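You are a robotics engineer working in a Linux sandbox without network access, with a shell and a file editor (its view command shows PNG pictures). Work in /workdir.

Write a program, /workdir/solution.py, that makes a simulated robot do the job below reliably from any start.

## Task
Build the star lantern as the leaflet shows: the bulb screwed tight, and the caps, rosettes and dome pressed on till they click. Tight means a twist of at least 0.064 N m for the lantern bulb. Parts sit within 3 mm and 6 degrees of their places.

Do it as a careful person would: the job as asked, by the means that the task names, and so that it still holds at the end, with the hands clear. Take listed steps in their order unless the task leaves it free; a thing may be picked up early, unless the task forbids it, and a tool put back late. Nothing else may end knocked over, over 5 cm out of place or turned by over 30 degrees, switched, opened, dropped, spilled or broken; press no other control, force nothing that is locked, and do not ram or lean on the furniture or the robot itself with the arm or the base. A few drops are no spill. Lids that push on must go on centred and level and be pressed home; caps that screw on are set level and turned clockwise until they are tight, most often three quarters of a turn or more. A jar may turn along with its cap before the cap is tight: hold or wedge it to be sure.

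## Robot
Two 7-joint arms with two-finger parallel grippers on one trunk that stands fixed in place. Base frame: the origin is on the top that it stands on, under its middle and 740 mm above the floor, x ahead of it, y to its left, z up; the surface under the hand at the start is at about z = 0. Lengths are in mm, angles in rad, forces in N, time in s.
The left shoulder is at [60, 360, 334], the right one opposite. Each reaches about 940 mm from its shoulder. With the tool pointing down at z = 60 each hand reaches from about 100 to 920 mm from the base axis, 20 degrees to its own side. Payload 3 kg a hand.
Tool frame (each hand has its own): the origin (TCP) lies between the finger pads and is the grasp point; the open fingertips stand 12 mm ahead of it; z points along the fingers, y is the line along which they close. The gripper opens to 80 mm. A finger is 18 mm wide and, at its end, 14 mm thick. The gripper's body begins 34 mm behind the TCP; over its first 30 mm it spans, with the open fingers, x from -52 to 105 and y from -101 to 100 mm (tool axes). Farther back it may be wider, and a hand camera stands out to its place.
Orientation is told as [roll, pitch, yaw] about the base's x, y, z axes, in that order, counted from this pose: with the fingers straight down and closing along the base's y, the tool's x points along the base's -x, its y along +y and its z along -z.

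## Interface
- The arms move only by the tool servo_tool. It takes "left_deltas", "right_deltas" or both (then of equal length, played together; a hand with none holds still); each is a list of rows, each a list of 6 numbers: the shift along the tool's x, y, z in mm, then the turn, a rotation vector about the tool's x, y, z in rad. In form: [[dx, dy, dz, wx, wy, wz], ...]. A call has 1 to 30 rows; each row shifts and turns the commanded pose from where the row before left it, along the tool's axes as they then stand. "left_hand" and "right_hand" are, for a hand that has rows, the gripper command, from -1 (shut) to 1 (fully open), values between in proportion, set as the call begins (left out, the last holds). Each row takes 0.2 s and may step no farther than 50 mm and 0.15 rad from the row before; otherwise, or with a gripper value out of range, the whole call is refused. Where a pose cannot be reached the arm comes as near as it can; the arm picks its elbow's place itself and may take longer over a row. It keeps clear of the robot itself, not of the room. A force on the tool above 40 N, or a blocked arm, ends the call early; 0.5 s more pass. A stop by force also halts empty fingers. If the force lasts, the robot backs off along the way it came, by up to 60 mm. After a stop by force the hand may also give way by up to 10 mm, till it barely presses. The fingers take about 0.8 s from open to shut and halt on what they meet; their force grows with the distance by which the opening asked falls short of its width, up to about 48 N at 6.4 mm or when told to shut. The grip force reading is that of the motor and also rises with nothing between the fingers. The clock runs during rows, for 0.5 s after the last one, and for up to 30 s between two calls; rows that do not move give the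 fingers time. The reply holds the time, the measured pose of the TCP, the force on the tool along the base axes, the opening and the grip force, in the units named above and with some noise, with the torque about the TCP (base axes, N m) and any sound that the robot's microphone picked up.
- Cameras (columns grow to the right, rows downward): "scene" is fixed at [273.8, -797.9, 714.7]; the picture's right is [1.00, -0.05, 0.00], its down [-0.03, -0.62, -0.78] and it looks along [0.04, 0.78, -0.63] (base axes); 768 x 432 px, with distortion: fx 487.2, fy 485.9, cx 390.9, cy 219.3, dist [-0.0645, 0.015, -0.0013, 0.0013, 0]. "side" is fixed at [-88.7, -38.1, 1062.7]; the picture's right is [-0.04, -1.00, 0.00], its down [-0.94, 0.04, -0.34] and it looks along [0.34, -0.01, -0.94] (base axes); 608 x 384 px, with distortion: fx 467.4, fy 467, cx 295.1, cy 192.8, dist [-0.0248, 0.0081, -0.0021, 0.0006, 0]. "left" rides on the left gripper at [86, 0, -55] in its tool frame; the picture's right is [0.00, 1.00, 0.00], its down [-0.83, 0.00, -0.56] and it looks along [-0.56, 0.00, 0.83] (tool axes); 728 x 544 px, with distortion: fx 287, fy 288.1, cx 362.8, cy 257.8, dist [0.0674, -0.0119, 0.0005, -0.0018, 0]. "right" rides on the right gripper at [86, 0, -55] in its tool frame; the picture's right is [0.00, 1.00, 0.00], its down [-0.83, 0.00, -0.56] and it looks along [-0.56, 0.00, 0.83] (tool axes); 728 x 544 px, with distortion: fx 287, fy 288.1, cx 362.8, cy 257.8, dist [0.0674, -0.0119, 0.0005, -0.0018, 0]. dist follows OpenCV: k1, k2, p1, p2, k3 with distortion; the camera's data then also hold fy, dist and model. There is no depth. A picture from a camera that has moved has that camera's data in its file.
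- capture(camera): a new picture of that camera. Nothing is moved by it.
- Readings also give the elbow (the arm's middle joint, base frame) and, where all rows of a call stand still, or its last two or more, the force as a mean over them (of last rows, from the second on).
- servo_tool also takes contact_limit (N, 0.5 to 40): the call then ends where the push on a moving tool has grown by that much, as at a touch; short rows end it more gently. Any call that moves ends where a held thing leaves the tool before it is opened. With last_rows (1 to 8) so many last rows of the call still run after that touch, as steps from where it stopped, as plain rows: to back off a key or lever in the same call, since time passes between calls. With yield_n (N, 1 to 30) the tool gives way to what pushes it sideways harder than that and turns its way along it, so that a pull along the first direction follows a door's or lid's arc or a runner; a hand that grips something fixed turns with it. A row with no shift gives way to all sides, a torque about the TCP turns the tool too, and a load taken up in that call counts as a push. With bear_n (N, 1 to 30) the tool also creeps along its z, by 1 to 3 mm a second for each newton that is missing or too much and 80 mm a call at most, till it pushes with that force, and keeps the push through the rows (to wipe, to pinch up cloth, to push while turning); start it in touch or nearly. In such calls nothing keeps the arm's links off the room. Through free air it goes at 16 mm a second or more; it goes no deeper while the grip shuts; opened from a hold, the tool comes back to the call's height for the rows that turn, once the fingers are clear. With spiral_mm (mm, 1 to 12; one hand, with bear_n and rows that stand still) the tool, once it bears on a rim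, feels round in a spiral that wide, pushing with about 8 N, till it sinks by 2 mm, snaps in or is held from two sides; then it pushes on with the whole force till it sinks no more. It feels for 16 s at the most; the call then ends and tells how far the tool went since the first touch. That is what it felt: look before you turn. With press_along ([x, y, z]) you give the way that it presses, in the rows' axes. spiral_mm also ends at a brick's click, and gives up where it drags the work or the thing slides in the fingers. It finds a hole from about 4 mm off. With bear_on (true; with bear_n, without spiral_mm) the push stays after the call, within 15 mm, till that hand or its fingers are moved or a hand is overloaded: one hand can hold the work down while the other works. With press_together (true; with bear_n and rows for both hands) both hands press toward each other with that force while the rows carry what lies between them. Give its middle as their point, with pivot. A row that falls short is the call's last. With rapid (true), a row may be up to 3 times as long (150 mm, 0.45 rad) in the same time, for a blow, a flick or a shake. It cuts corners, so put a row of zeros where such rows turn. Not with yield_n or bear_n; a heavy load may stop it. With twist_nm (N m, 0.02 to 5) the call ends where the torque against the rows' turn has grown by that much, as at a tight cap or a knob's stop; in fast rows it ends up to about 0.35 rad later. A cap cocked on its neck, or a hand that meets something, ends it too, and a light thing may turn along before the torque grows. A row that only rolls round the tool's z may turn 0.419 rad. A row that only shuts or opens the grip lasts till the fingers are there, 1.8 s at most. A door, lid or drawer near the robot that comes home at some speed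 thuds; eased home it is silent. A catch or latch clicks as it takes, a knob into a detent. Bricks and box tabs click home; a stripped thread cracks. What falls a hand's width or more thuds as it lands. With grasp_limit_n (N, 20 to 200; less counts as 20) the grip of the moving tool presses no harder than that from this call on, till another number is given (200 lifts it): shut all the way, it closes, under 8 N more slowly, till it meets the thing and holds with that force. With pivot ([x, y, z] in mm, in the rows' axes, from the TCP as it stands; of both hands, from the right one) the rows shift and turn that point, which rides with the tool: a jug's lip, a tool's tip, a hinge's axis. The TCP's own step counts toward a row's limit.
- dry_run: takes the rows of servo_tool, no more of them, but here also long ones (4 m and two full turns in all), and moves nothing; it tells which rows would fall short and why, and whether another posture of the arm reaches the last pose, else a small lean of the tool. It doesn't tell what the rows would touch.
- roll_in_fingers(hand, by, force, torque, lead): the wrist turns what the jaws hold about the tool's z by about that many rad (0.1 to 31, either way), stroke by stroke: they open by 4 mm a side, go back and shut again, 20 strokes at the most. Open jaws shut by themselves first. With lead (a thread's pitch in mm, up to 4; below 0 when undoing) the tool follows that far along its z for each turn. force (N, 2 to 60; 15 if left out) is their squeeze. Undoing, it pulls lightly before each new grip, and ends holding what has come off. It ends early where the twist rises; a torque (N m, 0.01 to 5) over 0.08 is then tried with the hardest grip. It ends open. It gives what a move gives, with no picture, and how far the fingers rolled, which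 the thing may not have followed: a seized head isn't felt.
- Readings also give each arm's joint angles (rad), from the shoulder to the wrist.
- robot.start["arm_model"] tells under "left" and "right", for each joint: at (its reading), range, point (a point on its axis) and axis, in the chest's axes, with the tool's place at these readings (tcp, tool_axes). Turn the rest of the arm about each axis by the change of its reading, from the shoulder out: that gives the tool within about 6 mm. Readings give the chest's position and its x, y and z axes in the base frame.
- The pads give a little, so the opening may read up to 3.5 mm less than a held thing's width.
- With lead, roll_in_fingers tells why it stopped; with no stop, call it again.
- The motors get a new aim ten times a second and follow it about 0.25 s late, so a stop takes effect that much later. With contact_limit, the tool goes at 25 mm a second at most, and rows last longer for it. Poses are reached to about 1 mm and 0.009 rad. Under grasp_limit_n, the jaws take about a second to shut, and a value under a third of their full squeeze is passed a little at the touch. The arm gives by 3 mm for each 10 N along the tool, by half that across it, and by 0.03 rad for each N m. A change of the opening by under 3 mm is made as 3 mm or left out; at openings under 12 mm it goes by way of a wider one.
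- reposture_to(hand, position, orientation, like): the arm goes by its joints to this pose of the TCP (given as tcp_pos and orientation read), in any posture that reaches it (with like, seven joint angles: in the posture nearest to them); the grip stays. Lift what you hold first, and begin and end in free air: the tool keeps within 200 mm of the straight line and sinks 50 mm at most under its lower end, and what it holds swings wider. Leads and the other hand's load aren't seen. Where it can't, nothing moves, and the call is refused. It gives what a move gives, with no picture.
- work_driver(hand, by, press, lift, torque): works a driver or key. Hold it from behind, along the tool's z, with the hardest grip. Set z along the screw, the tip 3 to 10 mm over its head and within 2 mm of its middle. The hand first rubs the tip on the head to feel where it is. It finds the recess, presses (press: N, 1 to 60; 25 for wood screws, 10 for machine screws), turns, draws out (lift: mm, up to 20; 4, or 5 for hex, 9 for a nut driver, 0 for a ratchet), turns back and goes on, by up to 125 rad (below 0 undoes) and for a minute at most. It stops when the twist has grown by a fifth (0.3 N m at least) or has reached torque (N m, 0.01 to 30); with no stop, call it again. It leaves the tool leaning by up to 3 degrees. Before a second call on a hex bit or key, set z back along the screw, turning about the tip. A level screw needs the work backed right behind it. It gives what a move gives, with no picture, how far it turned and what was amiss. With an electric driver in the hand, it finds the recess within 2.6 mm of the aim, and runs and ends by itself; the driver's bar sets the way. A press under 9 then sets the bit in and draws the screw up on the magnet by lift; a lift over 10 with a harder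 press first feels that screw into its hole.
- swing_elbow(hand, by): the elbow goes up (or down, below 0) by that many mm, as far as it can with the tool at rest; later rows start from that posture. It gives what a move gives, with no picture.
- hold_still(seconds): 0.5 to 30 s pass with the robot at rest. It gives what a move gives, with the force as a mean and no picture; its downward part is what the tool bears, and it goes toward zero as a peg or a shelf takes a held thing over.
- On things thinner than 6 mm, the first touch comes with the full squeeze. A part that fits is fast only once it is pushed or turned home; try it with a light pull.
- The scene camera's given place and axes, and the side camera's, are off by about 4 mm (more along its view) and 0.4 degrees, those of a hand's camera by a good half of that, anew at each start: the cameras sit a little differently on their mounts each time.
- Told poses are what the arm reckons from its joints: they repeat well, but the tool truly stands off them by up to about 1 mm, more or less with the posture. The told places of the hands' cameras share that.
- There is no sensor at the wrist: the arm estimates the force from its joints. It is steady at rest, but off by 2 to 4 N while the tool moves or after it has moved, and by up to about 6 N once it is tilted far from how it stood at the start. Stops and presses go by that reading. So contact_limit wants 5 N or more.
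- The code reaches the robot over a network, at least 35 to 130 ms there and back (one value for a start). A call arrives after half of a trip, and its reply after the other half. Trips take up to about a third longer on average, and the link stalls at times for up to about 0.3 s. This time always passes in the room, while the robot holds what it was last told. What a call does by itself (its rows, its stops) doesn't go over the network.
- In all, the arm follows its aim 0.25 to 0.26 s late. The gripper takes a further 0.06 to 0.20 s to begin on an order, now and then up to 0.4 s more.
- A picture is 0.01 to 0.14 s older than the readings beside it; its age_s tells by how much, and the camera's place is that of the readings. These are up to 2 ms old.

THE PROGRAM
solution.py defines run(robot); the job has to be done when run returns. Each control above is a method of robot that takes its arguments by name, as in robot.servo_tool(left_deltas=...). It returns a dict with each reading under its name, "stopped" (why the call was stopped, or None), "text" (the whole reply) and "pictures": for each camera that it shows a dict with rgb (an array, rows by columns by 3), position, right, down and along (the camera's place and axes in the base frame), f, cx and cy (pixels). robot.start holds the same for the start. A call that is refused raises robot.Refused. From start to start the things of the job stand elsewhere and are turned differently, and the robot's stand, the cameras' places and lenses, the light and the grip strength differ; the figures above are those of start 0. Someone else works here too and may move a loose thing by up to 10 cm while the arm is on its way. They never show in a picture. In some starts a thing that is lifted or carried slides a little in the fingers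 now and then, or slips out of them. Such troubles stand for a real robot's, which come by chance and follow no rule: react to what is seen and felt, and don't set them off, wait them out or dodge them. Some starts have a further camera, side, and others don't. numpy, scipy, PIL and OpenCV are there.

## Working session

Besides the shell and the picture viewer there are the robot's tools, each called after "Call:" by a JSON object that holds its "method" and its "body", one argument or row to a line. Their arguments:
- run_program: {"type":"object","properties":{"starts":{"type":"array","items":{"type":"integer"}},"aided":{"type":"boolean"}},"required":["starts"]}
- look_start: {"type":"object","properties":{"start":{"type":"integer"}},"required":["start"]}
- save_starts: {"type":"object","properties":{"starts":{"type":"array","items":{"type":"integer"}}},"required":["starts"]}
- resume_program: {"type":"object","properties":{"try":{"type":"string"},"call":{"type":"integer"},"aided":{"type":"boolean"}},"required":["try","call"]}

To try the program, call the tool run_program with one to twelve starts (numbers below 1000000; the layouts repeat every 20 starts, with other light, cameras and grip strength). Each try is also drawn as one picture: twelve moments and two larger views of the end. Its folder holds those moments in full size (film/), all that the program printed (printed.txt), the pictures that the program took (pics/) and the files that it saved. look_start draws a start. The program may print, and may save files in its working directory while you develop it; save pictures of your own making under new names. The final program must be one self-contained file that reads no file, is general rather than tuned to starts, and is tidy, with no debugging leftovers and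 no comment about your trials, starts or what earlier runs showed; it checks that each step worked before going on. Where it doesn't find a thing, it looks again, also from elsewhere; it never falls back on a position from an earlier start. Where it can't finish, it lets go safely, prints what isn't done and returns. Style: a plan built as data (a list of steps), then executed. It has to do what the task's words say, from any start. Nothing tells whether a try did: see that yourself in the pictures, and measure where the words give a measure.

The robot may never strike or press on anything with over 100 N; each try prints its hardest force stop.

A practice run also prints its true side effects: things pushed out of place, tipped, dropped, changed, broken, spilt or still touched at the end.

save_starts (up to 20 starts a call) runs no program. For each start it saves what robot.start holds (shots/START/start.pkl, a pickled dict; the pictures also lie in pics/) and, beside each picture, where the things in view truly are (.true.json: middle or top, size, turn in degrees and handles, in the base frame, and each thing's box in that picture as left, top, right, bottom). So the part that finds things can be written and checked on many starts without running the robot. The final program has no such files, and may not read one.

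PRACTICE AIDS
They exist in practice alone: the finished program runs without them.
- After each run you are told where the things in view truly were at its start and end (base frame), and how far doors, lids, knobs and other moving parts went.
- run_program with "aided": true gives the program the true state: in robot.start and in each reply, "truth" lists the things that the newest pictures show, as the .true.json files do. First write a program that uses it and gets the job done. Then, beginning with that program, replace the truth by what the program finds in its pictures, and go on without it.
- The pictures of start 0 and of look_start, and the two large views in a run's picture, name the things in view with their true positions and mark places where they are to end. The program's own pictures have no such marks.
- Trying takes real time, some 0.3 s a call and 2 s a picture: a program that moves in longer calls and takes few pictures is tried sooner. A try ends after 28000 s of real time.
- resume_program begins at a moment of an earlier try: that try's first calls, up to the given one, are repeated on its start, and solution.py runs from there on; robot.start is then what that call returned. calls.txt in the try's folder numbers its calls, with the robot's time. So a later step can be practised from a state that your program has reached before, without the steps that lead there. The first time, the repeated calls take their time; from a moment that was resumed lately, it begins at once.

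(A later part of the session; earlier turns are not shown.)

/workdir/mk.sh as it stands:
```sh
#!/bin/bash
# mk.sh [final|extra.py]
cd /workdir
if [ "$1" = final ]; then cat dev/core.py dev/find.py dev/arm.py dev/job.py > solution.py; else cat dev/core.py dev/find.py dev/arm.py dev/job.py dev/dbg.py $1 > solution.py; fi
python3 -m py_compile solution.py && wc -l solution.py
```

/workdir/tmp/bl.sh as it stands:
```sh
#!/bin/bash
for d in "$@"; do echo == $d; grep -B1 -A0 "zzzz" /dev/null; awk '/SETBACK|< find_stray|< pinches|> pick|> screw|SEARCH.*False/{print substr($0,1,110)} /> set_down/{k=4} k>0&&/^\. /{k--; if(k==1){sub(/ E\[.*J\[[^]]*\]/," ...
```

Call:
{"method": "run_program", "body": {
  "starts": [2,4,7,11,13,14]
}}

```text
start 2: the program ran to its end; ended at 471 s after 187 calls; force stops 0; side effects: none; picture: runs/036_start2/film.png
truly, at the start (base frame, mm): lantern frame middle [341.0, 32.0, 22.0], turned -99.0 degrees; red star point middle [389.0, 271.0, 14.0], turned -82.0 degrees; yellow star point middle [219.0, 388.0, 14.0], turned -100.0 degrees; blue star point middle [392.0, 376.0, 14.0], turned -87.0 degrees; orange star point middle [225.0, 278.0, 14.0], turned -78.0 degrees; purple star point middle [305.0, 385.0, 14.0], turned -97.0 degrees; brass cap middle [253.0, -185.0, 13.0], turned -86.0 degrees; brass cap middle [205.0, -223.0, 13.0], turned -86.0 degrees; brass cap middle [255.0, -260.0, 13.0], turned -86.0 degrees; brass cap middle [210.0, -303.0, 13.0], turned -86.0 degrees; brass cap middle [262.0, -335.0, 13.0], turned -86.0 degrees; green rosette middle [388.0, -180.0, 14.0], turned -86.0 degrees; green rosette middle [394.0, -249.0, 14.0], turned -69.0 degrees; green rosette middle [318.0, -186.0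, 14.0], turned -52.0 degrees; green rosette middle [320.0, -256.0, 14.0], turned -35.0 degrees; green rosette middle [327.0, -326.0, 14.0], turned -18.0 degrees
truly, at the end (base frame, mm): lantern frame middle [340.0, 32.0, 22.0], turned -99.0 degrees; red star point middle [389.0, 271.0, 14.0], turned -82.0 degrees; yellow star point middle [219.0, 388.0, 14.0], turned -100.0 degrees; blue star point middle [392.0, 376.0, 14.0], turned -87.0 degrees; orange star point middle [225.0, 278.0, 14.0], turned -78.0 degrees; purple star point middle [305.0, 385.0, 14.0], turned -97.0 degrees; brass cap middle [253.0, -185.0, 13.0], turned -86.0 degrees; brass cap middle [205.0, -223.0, 13.0], turned -86.0 degrees; brass cap middle [255.0, -260.0, 13.0], turned -86.0 degrees; brass cap middle [210.0, -303.0, 13.0], turned -86.0 degrees; brass cap middle [262.0, -335.0, 13.0], turned -86.0 degrees; green rosette middle [388.0, -180.0, 14.0], turned -86.0 degrees; green rosette middle [394.0, -249.0, 14.0], turned -69.0 degrees; green rosette middle [318.0, -186.0, 14.0], turned -52.0 degrees; green rosette middle [320.0, -256.0, 14.0], turned -35.0 degrees; green rosette middle [327.0, -326.0, 14.0], turned -18.0 degrees
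bulb: test drop at [330.  35.  88.]
The lantern is built.

start 4: the program ran to its end; ended at 420 s after 167 calls; force stops 0; side effects: none; picture: runs/036_start4/film.png
truly, at the start (base frame, mm): lantern frame middle [293.0, -8.0, 22.0], turned -175.0 degrees; red star point middle [404.0, 254.0, 14.0], turned -84.0 degrees; yellow star point middle [238.0, 376.0, 14.0], turned -102.0 degrees; blue star point middle [411.0, 359.0, 14.0], turned -89.0 degrees; orange star point middle [241.0, 266.0, 14.0], turned -80.0 degrees; purple star point middle [324.0, 370.0, 14.0], turned -99.0 degrees; brass cap middle [285.0, -235.0, 13.0], turned -90.0 degrees; brass cap middle [235.0, -270.0, 13.0], turned -90.0 degrees; brass cap middle [282.0, -310.0, 13.0], turned -90.0 degrees; brass cap middle [235.0, -350.0, 13.0], turned -90.0 degrees; brass cap middle [285.0, -385.0, 13.0], turned -90.0 degrees; green rosette middle [420.0, -238.0, 14.0], turned -90.0 degrees; green rosette middle [422.0, -308.0, 14.0], turned -73.0 degrees; green rosette middle [350.0, -240.0, 14.0], turned -56.0 degrees; green rosette middle [348.0, -310.0, 14.0], turned -39.0 degrees; green rosette middle [350.0, -380.0, 14.0], turned -22.0 degrees
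truly, at the end (base frame, mm): lantern frame middle [292.0, -8.0, 22.0], turned -176.0 degrees; red star point middle [404.0, 254.0, 14.0], turned -84.0 degrees; yellow star point middle [238.0, 376.0, 14.0], turned -102.0 degrees; blue star point middle [411.0, 359.0, 14.0], turned -89.0 degrees; orange star point middle [241.0, 266.0, 14.0], turned -80.0 degrees; purple star point middle [324.0, 370.0, 14.0], turned -99.0 degrees; brass cap middle [285.0, -235.0, 13.0], turned -90.0 degrees; brass cap middle [235.0, -270.0, 13.0], turned -90.0 degrees; brass cap middle [282.0, -310.0, 13.0], turned -90.0 degrees; brass cap middle [235.0, -350.0, 13.0], turned -90.0 degrees; brass cap middle [285.0, -385.0, 13.0], turned -90.0 degrees; green rosette middle [420.0, -238.0, 14.0], turned -90.0 degrees; green rosette middle [422.0, -308.0, 14.0], turned -73.0 degrees; green rosette middle [350.0, -240.0, 14.0], turned -56.0 degrees; green rosette middle [348.0, -310.0, 14.0], turned -39.0 degrees; green rosette middle [350.0, -380.0, 14.0], turned -22.0 degrees
bulb: test drop at [292.   1.  77.]
The lantern is built.

start 7: the program ran to its end; ended at 306 s after 114 calls; force stops 1, the hardest at 40 N; side effects: none; picture: runs/036_start7/film.png
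truly, at the start (base frame, mm): lantern frame middle [316.0, -27.0, 22.0], turned -92.0 degrees; red star point middle [412.0, 254.0, 14.0], turned -78.0 degrees; yellow star point middle [233.0, 357.0, 14.0], turned -96.0 degrees; blue star point middle [407.0, 358.0, 14.0], turned -83.0 degrees; orange star point middle [248.0, 248.0, 14.0], turned -74.0 degrees; purple star point middle [319.0, 360.0, 14.0], turned -93.0 degrees; brass cap middle [274.0, -224.0, 13.0], turned -92.0 degrees; brass cap middle [223.0, -257.0, 13.0], turned -92.0 degrees; brass cap middle [268.0, -299.0, 13.0], turned -92.0 degrees; brass cap middle [220.0, -337.0, 13.0], turned -92.0 degrees; brass cap middle [268.0, -374.0, 13.0], turned -92.0 degrees; green rosette middle [409.0, -232.0, 14.0], turned -92.0 degrees; green rosette middle [408.0, -302.0, 14.0], turned -75.0 degrees; green rosette middle [339.0, -232.0, 14.0], turned -58.0 degrees; green rosette middle [334.0, -302.0, 14.0], turned -41.0 degrees; green rosette middle [334.0, -372.0, 14.0], turned -24.0 degrees
truly, at the end (base frame, mm): lantern frame middle [316.0, -27.0, 22.0], turned -92.0 degrees; red star point middle [412.0, 254.0, 14.0], turned -78.0 degrees; yellow star point middle [233.0, 357.0, 14.0], turned -96.0 degrees; blue star point middle [407.0, 358.0, 14.0], turned -83.0 degrees; orange star point middle [248.0, 248.0, 14.0], turned -74.0 degrees; purple star point middle [319.0, 360.0, 14.0], turned -93.0 degrees; brass cap middle [274.0, -224.0, 13.0], turned -92.0 degrees; brass cap middle [223.0, -257.0, 13.0], turned -92.0 degrees; brass cap middle [268.0, -299.0, 13.0], turned -92.0 degrees; brass cap middle [220.0, -337.0, 13.0], turned -92.0 degrees; brass cap middle [268.0, -374.0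, 13.0], turned -92.0 degrees; green rosette middle [409.0, -232.0, 14.0], turned -92.0 degrees; green rosette middle [408.0, -302.0, 14.0], turned -75.0 degrees; green rosette middle [339.0, -232.0, 14.0], turned -58.0 degrees; green rosette middle [334.0, -302.0, 14.0], turned -41.0 degrees; green rosette middle [334.0, -372.0, 14.0], turned -24.0 degrees
bulb: test drop at [306. -26.  88.]
The lantern is built.

start 11: the program ran to its end; ended at 299 s after 118 calls; force stops 0; side effects: none; picture: runs/036_start11/film.png
truly, at the start (base frame, mm): lantern frame middle [335.0, -20.0, 22.0], turned -90.0 degrees; red star point middle [391.0, 248.0, 14.0], turned -77.0 degrees; yellow star point middle [210.0, 348.0, 14.0], turned -95.0 degrees; blue star point middle [384.0, 352.0, 14.0], turned -82.0 degrees; orange star point middle [227.0, 239.0, 14.0], turned -73.0 degrees; purple star point middle [296.0, 352.0, 14.0], turned -92.0 degrees; brass cap middle [240.0, -254.0, 13.0], turned -80.0 degrees; brass cap middle [197.0, -297.0, 13.0], turned -80.0 degrees; brass cap middle [250.0, -328.0, 13.0], turned -80.0 degrees; brass cap middle [211.0, -376.0, 13.0], turned -80.0 degrees; brass cap middle [266.0, -401.0, 13.0], turned -80.0 degrees; green rosette middle [374.0, -233.0, 14.0], turned -80.0 degrees; green rosette middle [388.0, -302.0, 14.0], turned -63.0 degrees; green rosette middle [305.0, -247.0, 14.0], turned -46.0 degrees; green rosette middle [315.0, -316.0, 14.0], turned -29.0 degrees; green rosette middle [330.0, -385.0, 14.0], turned -12.0 degrees
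truly, at the end (base frame, mm): lantern frame middle [333.0, -20.0, 22.0], turned -90.0 degrees; red star point middle [391.0, 248.0, 14.0], turned -77.0 degrees; yellow star point middle [210.0, 348.0, 14.0], turned -95.0 degrees; blue star point middle [384.0, 352.0, 14.0], turned -82.0 degrees; orange star point middle [227.0, 239.0, 14.0], turned -73.0 degrees; purple star point middle [296.0, 352.0, 14.0], turned -92.0 degrees; brass cap middle [240.0, -254.0, 13.0], turned -80.0 degrees; brass cap middle [197.0, -297.0, 13.0], turned -80.0 degrees; brass cap middle [250.0, -328.0, 13.0], turned -80.0 degrees; brass cap middle [211.0, -376.0, 13.0], turned -80.0 degrees; brass cap middle [266.0, -401.0, 13.0], turned -80.0 degrees; green rosette middle [374.0, -233.0, 14.0], turned -80.0 degrees; green rosette middle [388.0, -302.0, 14.0], turned -63.0 degrees; green rosette middle [305.0, -247.0, 14.0], turned -46.0 degrees; green rosette middle [315.0, -316.0, 14.0], turned -29.0 degrees; green rosette middle [330.0, -385.0, 14.0], turned -12.0 degrees
bulb: test drop at [ 374. -252.   88.]
The lantern is built.

start 13: the program ran to its end; ended at 369 s after 140 calls; force stops 0; side effects: none; picture: runs/036_start13/film.png
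truly, at the start (base frame, mm): lantern frame middle [305.0, -25.0, 22.0], turned -86.0 degrees; red star point middle [412.0, 245.0, 14.0], turned -78.0 degrees; yellow star point middle [234.0, 349.0, 14.0], turned -96.0 degrees; blue star point middle [408.0, 349.0, 14.0], turned -83.0 degrees; orange star point middle [248.0, 240.0, 14.0], turned -74.0 degrees; purple star point middle [320.0, 352.0, 14.0], turned -93.0 degrees; brass cap middle [263.0, -229.0, 13.0], turned -88.0 degrees; brass cap middle [214.0, -265.0, 13.0], turned -88.0 degrees; brass cap middle [262.0, -304.0, 13.0], turned -88.0 degrees; brass cap middle [216.0, -345.0, 13.0], turned -88.0 degrees; brass cap middle [267.0, -379.0, 13.0], turned -88.0 degrees; green rosette middle [398.0, -228.0, 14.0], turned -88.0 degrees; green rosette middle [402.0, -298.0, 14.0], turned -71.0 degrees; green rosette middle [328.0, -232.0, 14.0], turned -54.0 degrees; green rosette middle [328.0, -302.0, 14.0], turned -37.0 degrees; green rosette middle [332.0, -372.0, 14.0], turned -20.0 degrees
truly, at the end (base frame, mm): lantern frame middle [304.0, -25.0, 22.0], turned -86.0 degrees; red star point middle [412.0, 245.0, 14.0], turned -78.0 degrees; yellow star point middle [234.0, 349.0, 14.0], turned -96.0 degrees; blue star point middle [408.0, 349.0, 14.0], turned -83.0 degrees; orange star point middle [248.0, 240.0, 14.0], turned -74.0 degrees; purple star point middle [320.0, 352.0, 14.0], turned -93.0 degrees; brass cap middle [263.0, -229.0, 13.0], turned -88.0 degrees; brass cap middle [214.0, -265.0, 13.0], turned -88.0 degrees; brass cap middle [262.0, -304.0, 13.0], turned -88.0 degrees; brass cap middle [216.0, -345.0, 13.0], turned -88.0 degrees; brass cap middle [267.0, -379.0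, 13.0], turned -88.0 degrees; green rosette middle [398.0, -228.0, 14.0], turned -88.0 degrees; green rosette middle [402.0, -298.0, 14.0], turned -71.0 degrees; green rosette middle [328.0, -232.0, 14.0], turned -54.0 degrees; green rosette middle [328.0, -302.0, 14.0], turned -37.0 degrees; green rosette middle [332.0, -372.0, 14.0], turned -20.0 degrees
bulb: test drop at [292. -25.  88.]
The lantern is built.

start 14: the program ran to its end; ended at 352 s after 139 calls; force stops 0; side effects: none; picture: runs/036_start14/film.png
truly, at the start (base frame, mm): lantern frame middle [339.0, 54.0, 22.0], turned -90.0 degrees; red star point middle [398.0, 313.0, 14.0], turned -76.0 degrees; yellow star point middle [216.0, 410.0, 14.0], turned -94.0 degrees; blue star point middle [390.0, 417.0, 14.0], turned -81.0 degrees; orange star point middle [235.0, 301.0, 14.0], turned -72.0 degrees; purple star point middle [302.0, 416.0, 14.0], turned -91.0 degrees; brass cap middle [285.0, -135.0, 13.0], turned -90.0 degrees; brass cap middle [235.0, -170.0, 13.0], turned -90.0 degrees; brass cap middle [282.0, -210.0, 13.0], turned -90.0 degrees; brass cap middle [235.0, -250.0, 13.0], turned -90.0 degrees; brass cap middle [285.0, -285.0, 13.0], turned -90.0 degrees; green rosette middle [420.0, -138.0, 14.0], turned -90.0 degrees; green rosette middle [422.0, -208.0, 14.0], turned -73.0 degrees; green rosette middle [350.0, -140.0, 14.0], turned -56.0 degrees; green rosette middle [348.0, -210.0, 14.0], turned -39.0 degrees; green rosette middle [350.0, -280.0, 14.0], turned -22.0 degrees
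truly, at the end (base frame, mm): lantern frame middle [339.0, 53.0, 22.0], turned -90.0 degrees; red star point middle [398.0, 313.0, 14.0], turned -76.0 degrees; yellow star point middle [216.0, 410.0, 14.0], turned -94.0 degrees; blue star point middle [390.0, 417.0, 14.0], turned -81.0 degrees; orange star point middle [235.0, 301.0, 14.0], turned -72.0 degrees; purple star point middle [302.0, 416.0, 14.0], turned -91.0 degrees; brass cap middle [285.0, -135.0, 13.0], turned -90.0 degrees; brass cap middle [235.0, -170.0, 13.0], turned -90.0 degrees; brass cap middle [282.0, -210.0, 13.0], turned -90.0 degrees; brass cap middle [235.0, -250.0, 13.0], turned -90.0 degrees; brass cap middle [285.0, -285.0, 13.0], turned -90.0 degrees; green rosette middle [420.0, -138.0, 14.0], turned -90.0 degrees; green rosette middle [422.0, -208.0, 14.0], turned -73.0 degrees; green rosette middle [350.0, -140.0, 14.0], turned -56.0 degrees; green rosette middle [348.0, -210.0, 14.0], turned -39.0 degrees; green rosette middle [349.0, -281.0, 14.0], turned -20.0 degrees
bulb: test drop at [ 389. -166.   88.]
The lantern is built.
```

```bash
cd /workdir && rm -rf dev_036 && cp -r dev dev_036; grep -H "leant" runs/036*/log.txt | cut -c1-200; tmp/bl.sh 036_start7 036_start2; grep -n -B6 -A4 "40 N\|force stop\|above" runs/036_start7/log.txt | sed 's/ E\[.*J\[[^]]*\]//' | cut -c1-330 | head -40; cat tmp/ends.py; python3 tmp/ends.py 036
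```

```text
== 036_start7
> pick bulb
< find_stray [295.35 -56.01 29.54] tilt 52 cpu9.8
< pinches 943 0.8 [300.46 -60.78 40.04 2.39 -0.] w25
   down . #66 122.7 r [370.4 -490.1 29.1 -0.4 0.91] w23.6 g21.9 F[1.4 0.9 4.4] stopped in row 12 (right hand): TOUCH
< find_stray [366.13 -487.44 18.1] tilt 9 cpu9.7
> pick bulb
> screw bulb
== 036_start2
> pick bulb
< find_stray [312.47 7.94 31.19] tilt 58 cpu9.9
< pinches 1424 0.8 [317.61 16.58 39.61 1.03 0.52] w25
   down . #66 116.8 r [459.9 -100.7 30.8 0.57 -0.42] w23.8 g21.1 F[-0.1 0.1 4.4] 
< find_stray [477.54 -82.41 12.62] tilt 90 cpu9.7
< pinches 214 4.1 [477.79 -80.23 15.1 0.12 -0.21] w30
   down . #91 177.3 r [580.6 -359.8 15.7 0. -0.42] w27.6 g23.8 F[-1.5 1.1 0.4] stopped in row 13 (right hand): TOUCH
< find_stray [583.9 -359.83 12.44] tilt 90 cpu9.1
< pinches 4567 3.1 [584.24 -359.64 16.42 -1.06 -0.] w37
   down . #115 233.7 r [559.8 -429.9 17.3 -0.14 -0.13] w36.0 g22.0 F[0.7 0. 2.1] stopped in row 13 (right hand): TOUCH
< find_stray [561.94 -430.83 12.65] tilt 90 cpu8.7
< pinches 4850 1.2 [563.64 -419.89 16.31 -1.72 -0.42] w25
   down . #139 292.3 r [510.3 -370.3 29.5 -0.03 1.04] w23.5 g21.6 F[4.1 -0.5 2.1] stopped in row 13 (right hand): TOUC
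< find_stray [511.18 -369.48 17.81] tilt 4 cpu8.6
> pick bulb
> screw bulb
97-. #95 175.9 r [306.7 -25.8 87.9 0.91 -0.] w23.9 g17.1 F[0.1 -0.5 0.2] 
98-. #96 177.2 r [306.6 -26. 76.6 0.91 -0.] w23.9 g17.7 F[-0.2 0.1 2.5] 
99-< bring True cpu0.1
100-> insert bulb
101-~ #97 fit_frame [306.8 -26.17 -0.03 0.02 0.01 -1.5] d[0.92 -0. -0.03 0.02 0.01 0.04] n1383 s0.90
102-. #98 178.5 r [307.6 -26.4 76.6 0.91 -0.] w23.9 g17.5 F[-0.5 0.3 2.] 
103:. #99 182.3 r [307.7 -26.2 48.1 0.91 -0.] w24.1 g17.9 F[-0.1 0.6 1.] stopped in row 17 (right hand): the force on the tool passed its limit at 40 N (the readings are from after the stop); the commanded pose is now the measured one
104-~ #100 fit_frame [307.75 -25.37 -0. 0.01 -0.02 -1.53] d[0.93 0.83 -0. 0.01 -0.02 -0.03] n1374 s0.88
105-> off_seat bulb
106-< off_seat [0.03 -0.68 7.69] cpu0.0
107-> screw bulb
import sys,glob,os,cv2,numpy as np
ims=[]
for d in sorted(glob.glob('/workdir/runs/'+sys.argv[1]+'_start*')):
    P=sorted(glob.glob(d+'/pics/*.png'),key=lambda f:int(os.path.basename(f).split('_')[0]))
    im=cv2.imread(P[-1])[70:390,204:524].copy(); cv2.putText(im,d.split('start')[-1],(5,20),0,.7,(0,0,255),2); ims.append(im)
while len(ims)%4: ims.append(ims[0]*0)
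cv2.imwrite('/workdir/tmp/v.png',np.vstack([np.hstack(ims[k:k+4]) for k in range(0,len(ims),4)]))
```

View /workdir/tmp/v.png

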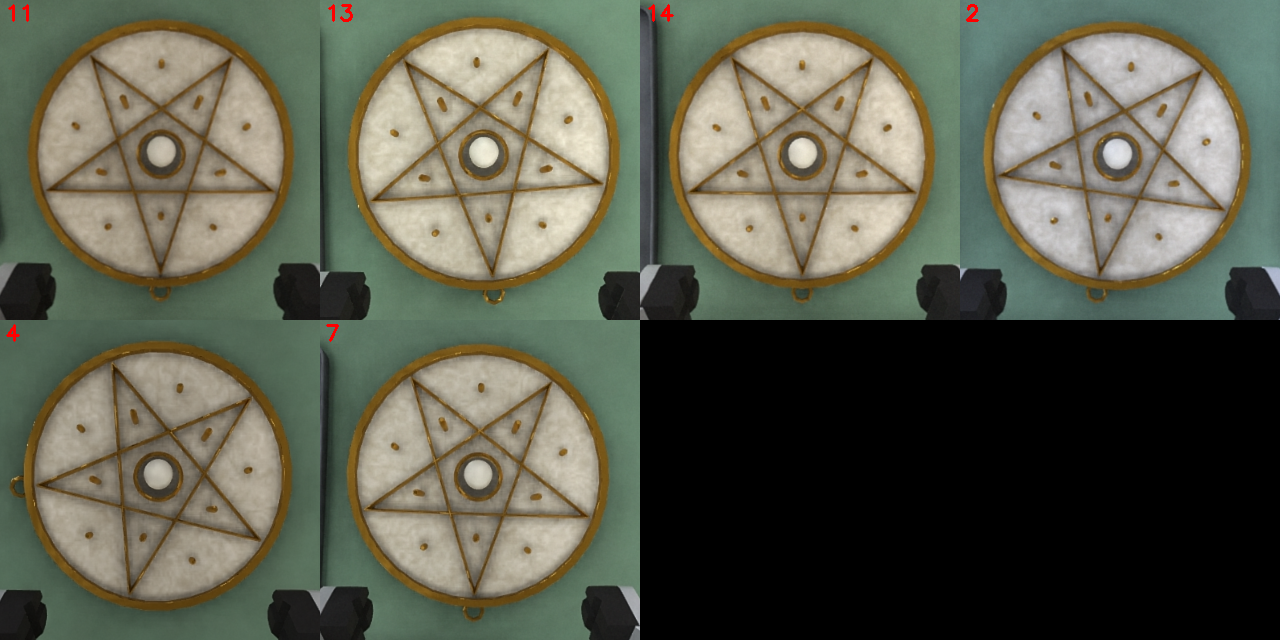

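```bash
cd /workdir && sed -i 's/^P_DROP, DOME_DROPS = .*/P_DROP, DOME_DROPS = .2, 2/' dev/x7.py && ./mk.sh dev/x7.py
```

```text
1634 solution.py
```

Call:
{"method": "run_program", "body": {
  "starts": [42,45,47,54,56,59]
}}

```text
start 42: the program ran to its end; ended at 1459 s after 837 calls; force stops 0; side effects: none; picture: runs/037_start42/film.png
truly, at the start (base frame, mm): lantern frame middle [341.0, 32.0, 22.0], turned -99.0 degrees; red star point middle [389.0, 271.0, 14.0], turned -82.0 degrees; yellow star point middle [219.0, 388.0, 14.0], turned -100.0 degrees; blue star point middle [392.0, 376.0, 14.0], turned -87.0 degrees; orange star point middle [225.0, 278.0, 14.0], turned -78.0 degrees; purple star point middle [305.0, 385.0, 14.0], turned -97.0 degrees; brass cap middle [253.0, -185.0, 13.0], turned -86.0 degrees; brass cap middle [205.0, -223.0, 13.0], turned -86.0 degrees; brass cap middle [255.0, -260.0, 13.0], turned -86.0 degrees; brass cap middle [210.0, -303.0, 13.0], turned -86.0 degrees; brass cap middle [262.0, -335.0, 13.0], turned -86.0 degrees; green rosette middle [388.0, -180.0, 14.0], turned -86.0 degrees; green rosette middle [394.0, -249.0, 14.0], turned -69.0 degrees; green rosette middle [318.0, -186.0, 14.0], turned -52.0 degrees; green rosette middle [320.0, -256.0, 14.0], turned -35.0 degrees; green rosette middle [327.0, -326.0, 14.0], turned -18.0 degrees
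truly, at the end (base frame, mm): lantern frame middle [342.0, 33.0, 22.0], turned -98.0 degrees; red star point middle [405.0, 24.0, 24.0], turned -8.0 degrees; yellow star point middle [365.0, 99.0, 24.0], turned 64.0 degrees; blue star point middle [281.0, 85.0, 24.0], turned 136.0 degrees; orange star point middle [269.0, 1.0, 24.0], turned -153.0 degrees; purple star point middle [345.0, -37.0, 24.0], turned -80.0 degrees; brass cap middle [390.0, 26.0, 43.0], turned -83.0 degrees; brass cap middle [282.0, 8.0, 43.0], turned -70.0 degrees; brass cap middle [359.0, 86.0, 43.0], turned -12.0 degrees; brass cap middle [343.0, -23.0, 43.0], turned -118.0 degrees; brass cap middle [292.0, 75.0, 43.0], turned -12.0 degrees; green rosette middle [409.0, 74.0, 24.0], turned -26.0 degrees; green rosette middle [319.0, 119.0, 24.0], turned -63.0 degrees; green rosette middle [248.0, 47.0, 24.0], turned -26.0 degrees; green rosette middle [295.0, -43.0, 24.0], turned -99.0 degrees; green rosette middle [395.0, -26.0, 24.0], turned 10.0 degrees
yellow point: injected drop r163
cap 2: injected drop r24
rosette 5: injected drop r276
dome: injected drop r122
dome: injected drop r131
dome: the fingers didn't close on the dome
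The lantern is built.

start 45: the program ran to its end; ended at 1204 s after 680 calls; force stops 0; side effects: none; picture: runs/037_start45/film.png
truly, at the start (base frame, mm): lantern frame middle [310.0, -4.0, 22.0], turned -89.0 degrees; red star point middle [384.0, 241.0, 14.0], turned -93.0 degrees; yellow star point middle [239.0, 387.0, 14.0], turned -111.0 degrees; blue star point middle [407.0, 343.0, 14.0], turned -98.0 degrees; orange star point middle [225.0, 278.0, 14.0], turned -89.0 degrees; purple star point middle [323.0, 368.0, 14.0], turned -108.0 degrees; brass cap middle [256.0, -208.0, 13.0], turned -89.0 degrees; brass cap middle [206.0, -244.0, 13.0], turned -89.0 degrees; brass cap middle [254.0, -283.0, 13.0], turned -89.0 degrees; brass cap middle [208.0, -324.0, 13.0], turned -89.0 degrees; brass cap middle [258.0, -358.0, 13.0], turned -89.0 degrees; green rosette middle [391.0, -209.0, 14.0], turned -89.0 degrees; green rosette middle [394.0, -279.0, 14.0], turned -72.0 degrees; green rosette middle [321.0, -212.0, 14.0], turned -55.0 degrees; green rosette middle [320.0, -282.0, 14.0], turned -38.0 degrees; green rosette middle [323.0, -352.0, 14.0], turned -21.0 degrees
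truly, at the end (base frame, mm): lantern frame middle [311.0, -5.0, 22.0], turned -89.0 degrees; red star point middle [376.0, -4.0, 24.0], turned 1.0 degrees; yellow star point middle [325.0, 65.0, 24.0], turned 73.0 degrees; blue star point middle [244.0, 37.0, 24.0], turned 146.0 degrees; orange star point middle [245.0, -49.0, 24.0], turned -143.0 degrees; purple star point middle [326.0, -73.0, 24.0], turned -70.0 degrees; brass cap middle [361.0, -4.0, 43.0], turned -71.0 degrees; brass cap middle [257.0, -40.0, 43.0], turned -71.0 degrees; brass cap middle [320.0, 51.0, 43.0], turned -54.0 degrees; brass cap middle [322.0, -60.0, 43.0], turned -137.0 degrees; brass cap middle [256.0, 29.0, 43.0], turned -43.0 degrees; green rosette middle [372.0, 47.0, 24.0], turned -89.0 degrees; green rosette middle [275.0, 77.0, 24.0], turned -53.0 degrees; green rosette middle [217.0, -6.0, 24.0], turned -17.0 degrees; green rosette middle [278.0, -87.0, 24.0], turned -89.0 degrees; green rosette middle [373.0, -54.0, 24.0], turned -18.0 degrees
purple point: the purple point isn't where it was
dome: injected drop r80
dome: injected drop r74
The lantern is built.

start 47: the program ran to its end; ended at 1561 s after 882 calls; force stops 0; side effects: none; picture: runs/037_start47/film.png
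truly, at the start (base frame, mm): lantern frame middle [316.0, -27.0, 22.0], turned -92.0 degrees; red star point middle [412.0, 254.0, 14.0], turned -78.0 degrees; yellow star point middle [233.0, 357.0, 14.0], turned -96.0 degrees; blue star point middle [407.0, 358.0, 14.0], turned -83.0 degrees; orange star point middle [248.0, 248.0, 14.0], turned -74.0 degrees; purple star point middle [319.0, 360.0, 14.0], turned -93.0 degrees; brass cap middle [274.0, -224.0, 13.0], turned -92.0 degrees; brass cap middle [223.0, -257.0, 13.0], turned -92.0 degrees; brass cap middle [268.0, -299.0, 13.0], turned -92.0 degrees; brass cap middle [220.0, -337.0, 13.0], turned -92.0 degrees; brass cap middle [268.0, -374.0, 13.0], turned -92.0 degrees; green rosette middle [409.0, -232.0, 14.0], turned -92.0 degrees; green rosette middle [408.0, -302.0, 14.0], turned -75.0 degrees; green rosette middle [339.0, -232.0, 14.0], turned -58.0 degrees; green rosette middle [334.0, -302.0, 14.0], turned -41.0 degrees; green rosette middle [334.0, -372.0, 14.0], turned -24.0 degrees
truly, at the end (base frame, mm): lantern frame middle [313.0, -28.0, 22.0], turned -92.0 degrees; red star point middle [377.0, -30.0, 24.0], turned -2.0 degrees; yellow star point middle [329.0, 40.0, 24.0], turned 70.0 degrees; blue star point middle [248.0, 16.0, 24.0], turned 142.0 degrees; orange star point middle [244.0, -68.0, 24.0], turned -146.0 degrees; purple star point middle [325.0, -98.0, 24.0], turned -74.0 degrees; brass cap middle [363.0, -29.0, 43.0], turned -64.0 degrees; brass cap middle [257.0, -60.0, 43.0], turned -67.0 degrees; brass cap middle [324.0, 27.0, 43.0], turned -54.0 degrees; brass cap middle [321.0, -83.0, 43.0], turned -104.0 degrees; brass cap middle [259.0, 8.0, 43.0],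 turned -17.0 degrees; green rosette middle [376.0, 21.0, 24.0], turned -20.0 degrees; green rosette middle [281.0, 55.0, 24.0], turned -55.0 degrees; green rosette middle [219.0, -25.0, 24.0], turned -20.0 degrees; green rosette middle [276.0, -108.0, 24.0], turned -61.0 degrees; green rosette middle [373.0, -80.0, 24.0], turned -20.0 degrees
orange point: injected drop r179
orange point: the fingers met something beside the orange point
cap 3: injected drop r226
dome: injected drop r76
dome: injected drop r115
The lantern is built.

start 54: the program ran to its end; ended at 1364 s after 876 calls; force stops 1, the hardest at 40 N; side effects: none; picture: runs/037_start54/film.png
truly, at the start (base frame, mm): lantern frame middle [339.0, 54.0, 22.0], turned -90.0 degrees; red star point middle [398.0, 313.0, 14.0], turned -76.0 degrees; yellow star point middle [216.0, 410.0, 14.0], turned -94.0 degrees; blue star point middle [389.0, 417.0, 14.0], turned -81.0 degrees; orange star point middle [235.0, 301.0, 14.0], turned -72.0 degrees; purple star point middle [302.0, 416.0, 14.0], turned -91.0 degrees; brass cap middle [285.0, -135.0, 13.0], turned -90.0 degrees; brass cap middle [235.0, -170.0, 13.0], turned -90.0 degrees; brass cap middle [282.0, -210.0, 13.0], turned -90.0 degrees; brass cap middle [235.0, -250.0, 13.0], turned -90.0 degrees; brass cap middle [285.0, -285.0, 13.0], turned -90.0 degrees; green rosette middle [420.0, -138.0, 14.0], turned -90.0 degrees; green rosette middle [422.0, -208.0, 14.0], turned -73.0 degrees; green rosette middle [350.0, -140.0, 14.0], turned -56.0 degrees; green rosette middle [348.0, -210.0, 14.0], turned -39.0 degrees; green rosette middle [350.0, -280.0, 14.0], turned -22.0 degrees
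truly, at the end (base frame, mm): lantern frame middle [341.0, 53.0, 22.0], turned -90.0 degrees; red star point middle [406.0, 54.0, 24.0], turned 0.0 degrees; yellow star point middle [356.0, 123.0, 24.0], turned 72.0 degrees; blue star point middle [275.0, 96.0, 24.0], turned 145.0 degrees; orange star point middle [275.0, 11.0, 24.0], turned -144.0 degrees; purple star point middle [356.0, -15.0, 24.0], turned -71.0 degrees; brass cap middle [391.0, 53.0, 43.0], turned -141.0 degrees; brass cap middle [286.0, 87.0, 43.0], turned -80.0 degrees; brass cap middle [351.0, 109.0, 43.0], turned -67.0 degrees; brass cap middle [351.0, -2.0, 43.0], turned -140.0 degrees; brass cap middle [286.0, 19.0, 43.0], turned -80.0 degrees; green rosette middle [402.0, 104.0, 24.0], turned -17.0 degrees; green rosette middle [306.0, 135.0, 24.0], turned -89.0 degrees; green rosette middle [247.0, 53.0, 24.0], turned -18.0 degrees; green rosette middle [306.0, -29.0, 24.0], turned -90.0 degrees; green rosette middle [403.0, 3.0, 24.0], turned -18.0 degrees
purple point: injected drop r48
cap 1: injected drop r168
cap 4: the cap isn't where it was
cap 5: injected drop r136
dome: injected drop r28
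dome: injected drop r143
dome: the dome left the fingers
The lantern is built.

start 56: the program crashed; ended at 1253 s after 719 calls; force stops 0; side effects: none; picture: runs/037_start56/film.png
truly, at the start (base frame, mm): lantern frame middle [352.0, 8.0, 22.0], turned 92.0 degrees; red star point middle [389.0, 244.0, 14.0], turned -84.0 degrees; yellow star point middle [223.0, 366.0, 14.0], turned -102.0 degrees; blue star point middle [396.0, 348.0, 14.0], turned -89.0 degrees; orange star point middle [226.0, 256.0, 14.0], turned -80.0 degrees; purple star point middle [309.0, 360.0, 14.0], turned -99.0 degrees; brass cap middle [285.0, -185.0, 13.0], turned -90.0 degrees; brass cap middle [235.0, -220.0, 13.0], turned -90.0 degrees; brass cap middle [282.0, -260.0, 13.0], turned -90.0 degrees; brass cap middle [235.0, -300.0, 13.0], turned -90.0 degrees; brass cap middle [285.0, -335.0, 13.0], turned -90.0 degrees; green rosette middle [420.0, -188.0, 14.0], turned -90.0 degrees; green rosette middle [422.0, -258.0, 14.0], turned -73.0 degrees; green rosette middle [350.0, -190.0, 14.0], turned -56.0 degrees; green rosette middle [348.0, -260.0, 14.0], turned -39.0 degrees; green rosette middle [350.0, -330.0, 14.0], turned -22.0 degrees
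truly, at the end (base frame, mm): lantern frame middle [353.0, 4.0, 22.0], turned 92.0 degrees; red star point middle [289.0, 1.0, 24.0], turned -178.0 degrees; yellow star point middle [342.0, -66.0, 24.0], turned -105.0 degrees; blue star point middle [421.0, -36.0, 24.0], turned -34.0 degrees; orange star point middle [418.0, 48.0, 24.0], turned 38.0 degrees; purple star point middle [336.0, 72.0, 24.0], turned 111.0 degrees; brass cap middle [303.0, 2.0, 43.0], turned -74.0 degrees; brass cap middle [341.0, 59.0, 43.0], turned -46.0 degrees; brass cap middle [345.0, -52.0, 43.0], turned -83.0 degrees; brass cap middle [407.0, 40.0, 43.0], turned -59.0 degrees; brass cap middle [409.0, -28.0, 43.0], turned -18.0 degrees; green rosette middle [294.0, -49.0, 24.0], turned 165.0 degrees; green rosette middle [391.0, -76.0, 24.0], turned -52.0 degrees; green rosette middle [558.0, -393.0, -14.0], turned -17.0 degrees; green rosette middle [338.0, -261.0, 14.0], turned -42.0 degrees; green rosette middle [339.0, -331.0, 14.0], turned -23.0 degrees
blue point: injected drop r122
cap 4: injected drop r27
rosette 1: injected drop r86
rosette 3: injected drop r86
rosette 3: the rosette left the fingers
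rosette 3: the rosette isn't where it was
two misses

start 59: the program ran to its end; ended at 1518 s after 871 calls; force stops 0; side effects: none; picture: runs/037_start59/film.png
truly, at the start (base frame, mm): lantern frame middle [301.0, 112.0, 22.0], turned -91.0 degrees; red star point middle [379.0, 368.0, 14.0], turned -94.0 degrees; yellow star point middle [235.0, 516.0, 14.0], turned -112.0 degrees; blue star point middle [402.0, 471.0, 14.0], turned -99.0 degrees; orange star point middle [220.0, 407.0, 14.0], turned -90.0 degrees; purple star point middle [318.0, 496.0, 14.0], turned -109.0 degrees; brass cap middle [268.0, -84.0, 13.0], turned -90.0 degrees; brass cap middle [218.0, -119.0, 13.0], turned -90.0 degrees; brass cap middle [265.0, -159.0, 13.0], turned -90.0 degrees; brass cap middle [218.0, -199.0, 13.0], turned -90.0 degrees; brass cap middle [268.0, -234.0, 13.0], turned -90.0 degrees; green rosette middle [403.0, -86.0, 14.0], turned -90.0 degrees; green rosette middle [405.0, -156.0, 14.0], turned -73.0 degrees; green rosette middle [333.0, -89.0, 14.0], turned -56.0 degrees; green rosette middle [331.0, -159.0, 14.0], turned -39.0 degrees; green rosette middle [333.0, -229.0, 14.0], turned -22.0 degrees
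truly, at the end (base frame, mm): lantern frame middle [299.0, 111.0, 22.0], turned -91.0 degrees; red star point middle [363.0, 110.0, 24.0], turned -1.0 degrees; yellow star point middle [314.0, 179.0, 24.0], turned 71.0 degrees; blue star point middle [232.0, 155.0, 24.0], turned 143.0 degrees; orange star point middle [231.0, 69.0, 24.0], turned -145.0 degrees; purple star point middle [311.0, 42.0, 24.0], turned -73.0 degrees; brass cap middle [348.0, 110.0, 43.0], turned -109.0 degrees; brass cap middle [309.0, 166.0, 43.0], turned -91.0 degrees; brass cap middle [244.0, 146.0, 43.0], turned -62.0 degrees; brass cap middle [307.0, 56.0, 43.0], turned -85.0 degrees; brass cap middle [243.0, 78.0, 43.0], turned -82.0 degrees; green rosette middle [361.0, 160.0, 24.0], turned -19.0 degrees; green rosette middle [266.0, 193.0, 24.0], turned -91.0 degrees; green rosette middle [204.0, 113.0, 24.0], turned -56.0 degrees; green rosette middle [262.0, 30.0, 24.0], turned -91.0 degrees; green rosette middle [359.0, 59.0, 24.0], turned -54.0 degrees
purple point: injected drop r258
orange point: injected drop r92
cap 1: injected drop r73
cap 3: injected drop r127
cap 5: injected drop r117
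rosette 3: injected drop r124
dome: injected drop r89
dome: injected drop r107
The lantern is built.
```

```bash
cd /workdir; grep -H "leant" runs/037*/log.txt | cut -c1-200; n=$(grep -n "DROP rosette 3" runs/037_start56/log.txt | cut -d: -f1); tail -n +$n runs/037_start56/log.txt | grep -v "fit_frame" | sed 's/ E\[.*J\[[^]]*\]//' | cut -c1-190 | head -120
```

```text
runs/037_start59/log.txt:. #736 1247.8 l [539.8 410.9 66.1 0.11 1.08] w54.7 g26.3 F[-2.6 2.5 1.4] E[361 255 405] J[-2.61 -1.18 2.28 1.44 0.54 1.98 -0.43] the left forearm leant on something, up to 8 N
DROP rosette 3 [444.62 10.16 82.71] r86
. #622 1071.7 r [443.9 10.2 82.3 0.36 0.] w63.1 g0.1 F[-1.2 -1.3 0.8] 
. #623 1073.6 r [443.8 9.9 143.1 0.36 0.] w63.1 g0.0 F[-1.9 1.3 -0.1] 
> find_stray rosette
. #625 1076.1 r [480.1 44.5 170.3 0.77 0.6] w79.9 g0.0 F[-0.8 -1.8 -1.] 
. #626 1077.4 r [480.4 45.2 170.5 0.77 0.6] w79.9 g0.0 F[-1.1 -2.2 -1.1] right hand out of reach, approached as far as the arm can: row 1
. #629 1081.8 r [462.5 -34.7 101.3 -0.82 0.] w79.9 g0.2 F[-1.6 0.6 -1.3] 
. #632 1088.0 r [462.2 -34.5 101.2 2.17 -0.] w79.9 g0.1 F[-0.9 0.2 0.3] 
. #635 1091.7 r [462.9 -34.6 100.9 0.68 -0.] w79.9 g0.1 F[-1.5 1.1 0.5] 
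SEARCH rosette [462.56 -34.63] True true None
< find_stray [463.1 -33.25 24.42] tilt 167 cpu9.5
> rescue rosette
> pinches rosette
< pinches 230 6.8 [460.35 -34.98 36.67 0.76 -0.42] w42; 6.8 [459.69 -31.16 34.92 -0.55 -0.] w40; cpu5.0
. #638 1107.7 r [454.4 -41. 76.5 0.76 -0.42] w50.4 g0.2 F[-0.3 1.9 1.1] 
. #639 1109.3 r [453.8 -40.9 56.7 0.76 -0.42] w50.4 g0.2 F[-0.8 1.8 0.8] 
. #640 1111.8 r [460.3 -35.1 36.9 0.76 -0.42] w50.4 g0.0 F[-3. 1.5 1.2] 
. #641 1114.4 r [460.3 -35.1 36.8 0.76 -0.42] w41.0 g21.4 F[-2.8 1.5 1.3] 
. #642 1115.5 r [460.3 -35. 54.2 0.76 -0.42] w41.0 g20.9 F[-1.8 1.2 -0.4] 
> set_down
. #644 1117.4 r [464.3 -53.6 150.7 0.72 -0.35] w16.7 g0.2 F[-1.4 1. 0.6] stopped in row 4 (right hand): the held thing left the tool; the commanded pose is now the measured one
! SETBACK set_down the rosette left the fingers
! SETBACK rescue the rosette left the fingers
. #645 1119.0 r [464.5 -53.4 150.7 0.72 -0.35] w27.6 g0.0 F[-1.4 1.1 0.4] 
. #646 1120.9 r [464.5 -53.6 210.6 0.72 -0.35] w27.6 g0.1 F[-2.1 1.2 -0.1] 
> find_stray rosette
. #648 1124.8 r [503.9 -23.5 169.9 0.65 0.6] w79.9 g0.0 F[-0.8 -1.9 -0.7] 
. #649 1126.4 r [504. -23.5 169.8 0.65 0.6] w79.9 g0.1 F[-1.7 -2.1 -1.] right hand out of reach, approached as far as the arm can: row 1
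. #652 1130.9 r [456.3 -11.9 100.8 -0.78 0.] w79.9 g0.1 F[-2.3 0. 0.7] 
. #655 1137.0 r [455.9 -11. 101.3 2.22 -0.] w79.9 g0.1 F[-0.4 0.6 0.4] 
. #658 1140.8 r [455.8 -11.7 100.9 0.72 -0.] w79.9 g0.0 F[-1.3 1.2 -0.1] 
SEARCH rosette [455.93 -11.59] True true None
< find_stray [455.05 -14.12 23.17] tilt 171 cpu10.0
> rescue rosette
> pinches rosette
< pinches 176 5.9 [453.99 -14.99 39.37 0.4 -0.21] w41; 5.9 [453.78 -14.29 39.37 0.13 -0.21] w40; cpu5.0
. #661 1156.9 r [450.5 -16.2 75.6 0.39 -0.21] w50.0 g0.2 F[-0.3 1. 1.1] 
. #662 1158.4 r [451.1 -16.4 56.3 0.4 -0.21] w50.0 g0.1 F[-1. 1.2 1.5] 
. #663 1160.5 r [453.4 -15.4 39.3 0.4 -0.21] w50.0 g0.0 F[-0.6 0.8 1.2] 
. #664 1162.9 r [453.9 -15.4 39.4 0.4 -0.21] w40.0 g22.3 F[-0.8 1. 0.9] 
. #665 1164.0 r [453.9 -15.3 56.8 0.4 -0.21] w40.0 g22.1 F[-0.7 1.6 -1.1] 
> set_down
. #667 1167.4 r [539.3 -360.2 153.7 0. 0.77] w40.0 g23.1 F[-1.7 -2.5 -1.6] 
. #668 1172.2 r [539.6 -359.7 52. 0. 0.77] w40.0 g22.8 F[-1.9 -4.1 -1.1] 
. #669 1175.5 r [539.7 -360.1 31.3 0. 0.77] w39.9 g21.7 F[-1. -3.9 -1.1] stopped in row 14 (right hand): TOUCH
. #670 1176.9 r [539.7 -360.1 31.3 0. 0.77] w51.9 g0.0 F[-1.1 -3.9 -1.1] 
. #671 1178.0 r [539.7 -360.3 50.7 0. 0.77] w51.9 g0.1 F[-1.4 -3.4 -1.7] 
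> find_stray rosette
. #673 1179.9 r [590.3 -359.7 169.9 0. 0.6] w79.9 g0.0 F[-1.3 -2.2 -0.5] 
. #674 1181.4 r [590.2 -360.9 169.2 -0. 0.6] w79.9 g0.1 F[-2.1 -2.6 -0.6] right hand out of reach, approached as far as the arm can: row 1
. #676 1184.2 r [419.8 -280.2 300.5 0. 0.6] w79.9 g0.1 F[-1.6 -1.4 -0.7] 
. #678 1187.0 r [400. -59.7 299.8 0. 0.6] w79.9 g0.0 F[-1.1 -2.7 0.1] 
. #680 1190.8 r [399.9 -470.1 299.5 0. 0.6] w79.9 g0.0 F[-1.7 -1.7 -1.2] 
. #681 1191.8 r [400. -469.9 299.5 0. 0.6] w79.9 g0.0 F[-1.4 -2. -1.2] right hand out of reach, approached as far as the arm can: row 1
. #683 1194.5 r [520.6 -329.8 300. -0.3 0.61] w79.9 g0.0 F[-1.3 -2.1 0.4] 
. #685 1197.7 r [330.3 -159.5 300.1 0.7 0.6] w79.9 g0.1 F[-0.9 -1.3 -0.1] 
< find_stray None cpu2.5
> survey
. #687 1200.5 r [419.9 -279.9 299.9 0. 0.6] w79.9 g0.0 F[-1.7 -1.1 -0.5] 
< survey ros(338,-260) ros(339,-330) ros(605,-374) cpu0.8
> choose_grasp rosette rosette 3
< choose_grasp [605.06 -374.03 20.5 -0.34 -0.] cpu0.1
> pick rosette
. #691 1204.5 r [652.6 -391.1 104.7 -0.34 0.] w51.0 g0.0 F[-1.4 1.7 1.3] 
~ #692 look_again [605.06 -374.03 -0. 0. -0. 160.69] d[0. 0. 0. -0. 0. 0.] n0 s0.00
COVER 4 0.0 4922
! SETBACK pick the rosette isn't where it was
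. #693 1206.0 r [652.5 -391. 104.7 -0.34 0.] w61.9 g0.0 F[-1.4 1.7 1.3] 
. #694 1207.9 r [652.1 -390.6 164.6 -0.34 0.] w61.9 g0.1 F[-0.7 0.1 0.1] 
> find_stray rosette
. #696 1210.5 r [702. -393.1 170.5 -0.05 0.6] w79.9 g0.0 F[-3. -2. -0.3] 
. #698 1214.0 r [419.3 -280.3 299.7 -0. 0.6] w79.9 g0.1 F[-0.5 -2.3 -1.2] 
. #699 1215.1 r [419.6 -279.9 299.7 -0. 0.6] w79.9 g0.0 F[-1.7 -2.9 -0.3] right hand out of reach, approached as far as the arm can: row 1
. #702 1219.3 r [582.5 -373.4 101.2 -1.52 -0.] w79.9 g0.2 F[-1.6 0.6 -1.3] 
. #705 1225.5 r [582.5 -372.9 101. 1.47 0.] w79.9 g0.1 F[-1.3 0.1 0.3] 
. #708 1229.2 r [582.5 -373. 101.2 -0.02 -0.] w79.9 g0.1 F[-1.2 0.9 0.1] 
SEARCH rosette [582.25 -373.43] False true None
. #710 1241.1 r [400.1 -59.7 300.3 -0. 0.6] w79.9 g0.1 F[-1.1 -3.6 -0.9] 
. #711 1242.5 r [400.1 -60. 300.2 -0. 0.6] w79.9 g0.1 F[-1.9 -1.3 -0.6] right hand out of reach, approached as far as the arm can: row 1
. #713 1246.2 r [399.9 -469.9 300.5 -0. 0.6] w79.9 g0.1 F[-2.5 -1.4 0.4] 
. #715 1248.9 r [520.5 -330.2 300.1 -0.3 0.61] w79.9 g0.0 F[-1.3 -2.1 0.3] 
. #717 1252.1 r [330.2 -159.8 299.6 0.7 0.6] w79.9 g0.0 F[-0.4 -2.1 -0.5] 
. #718 1253.1 r [330.3 -159.5 299.8 0.7 0.6] w79.9 g0.1 F[-0.5 -2.1 -0.2] right hand out of reach, approached as far as the arm can: row 1
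< find_stray None cpu11.1
```

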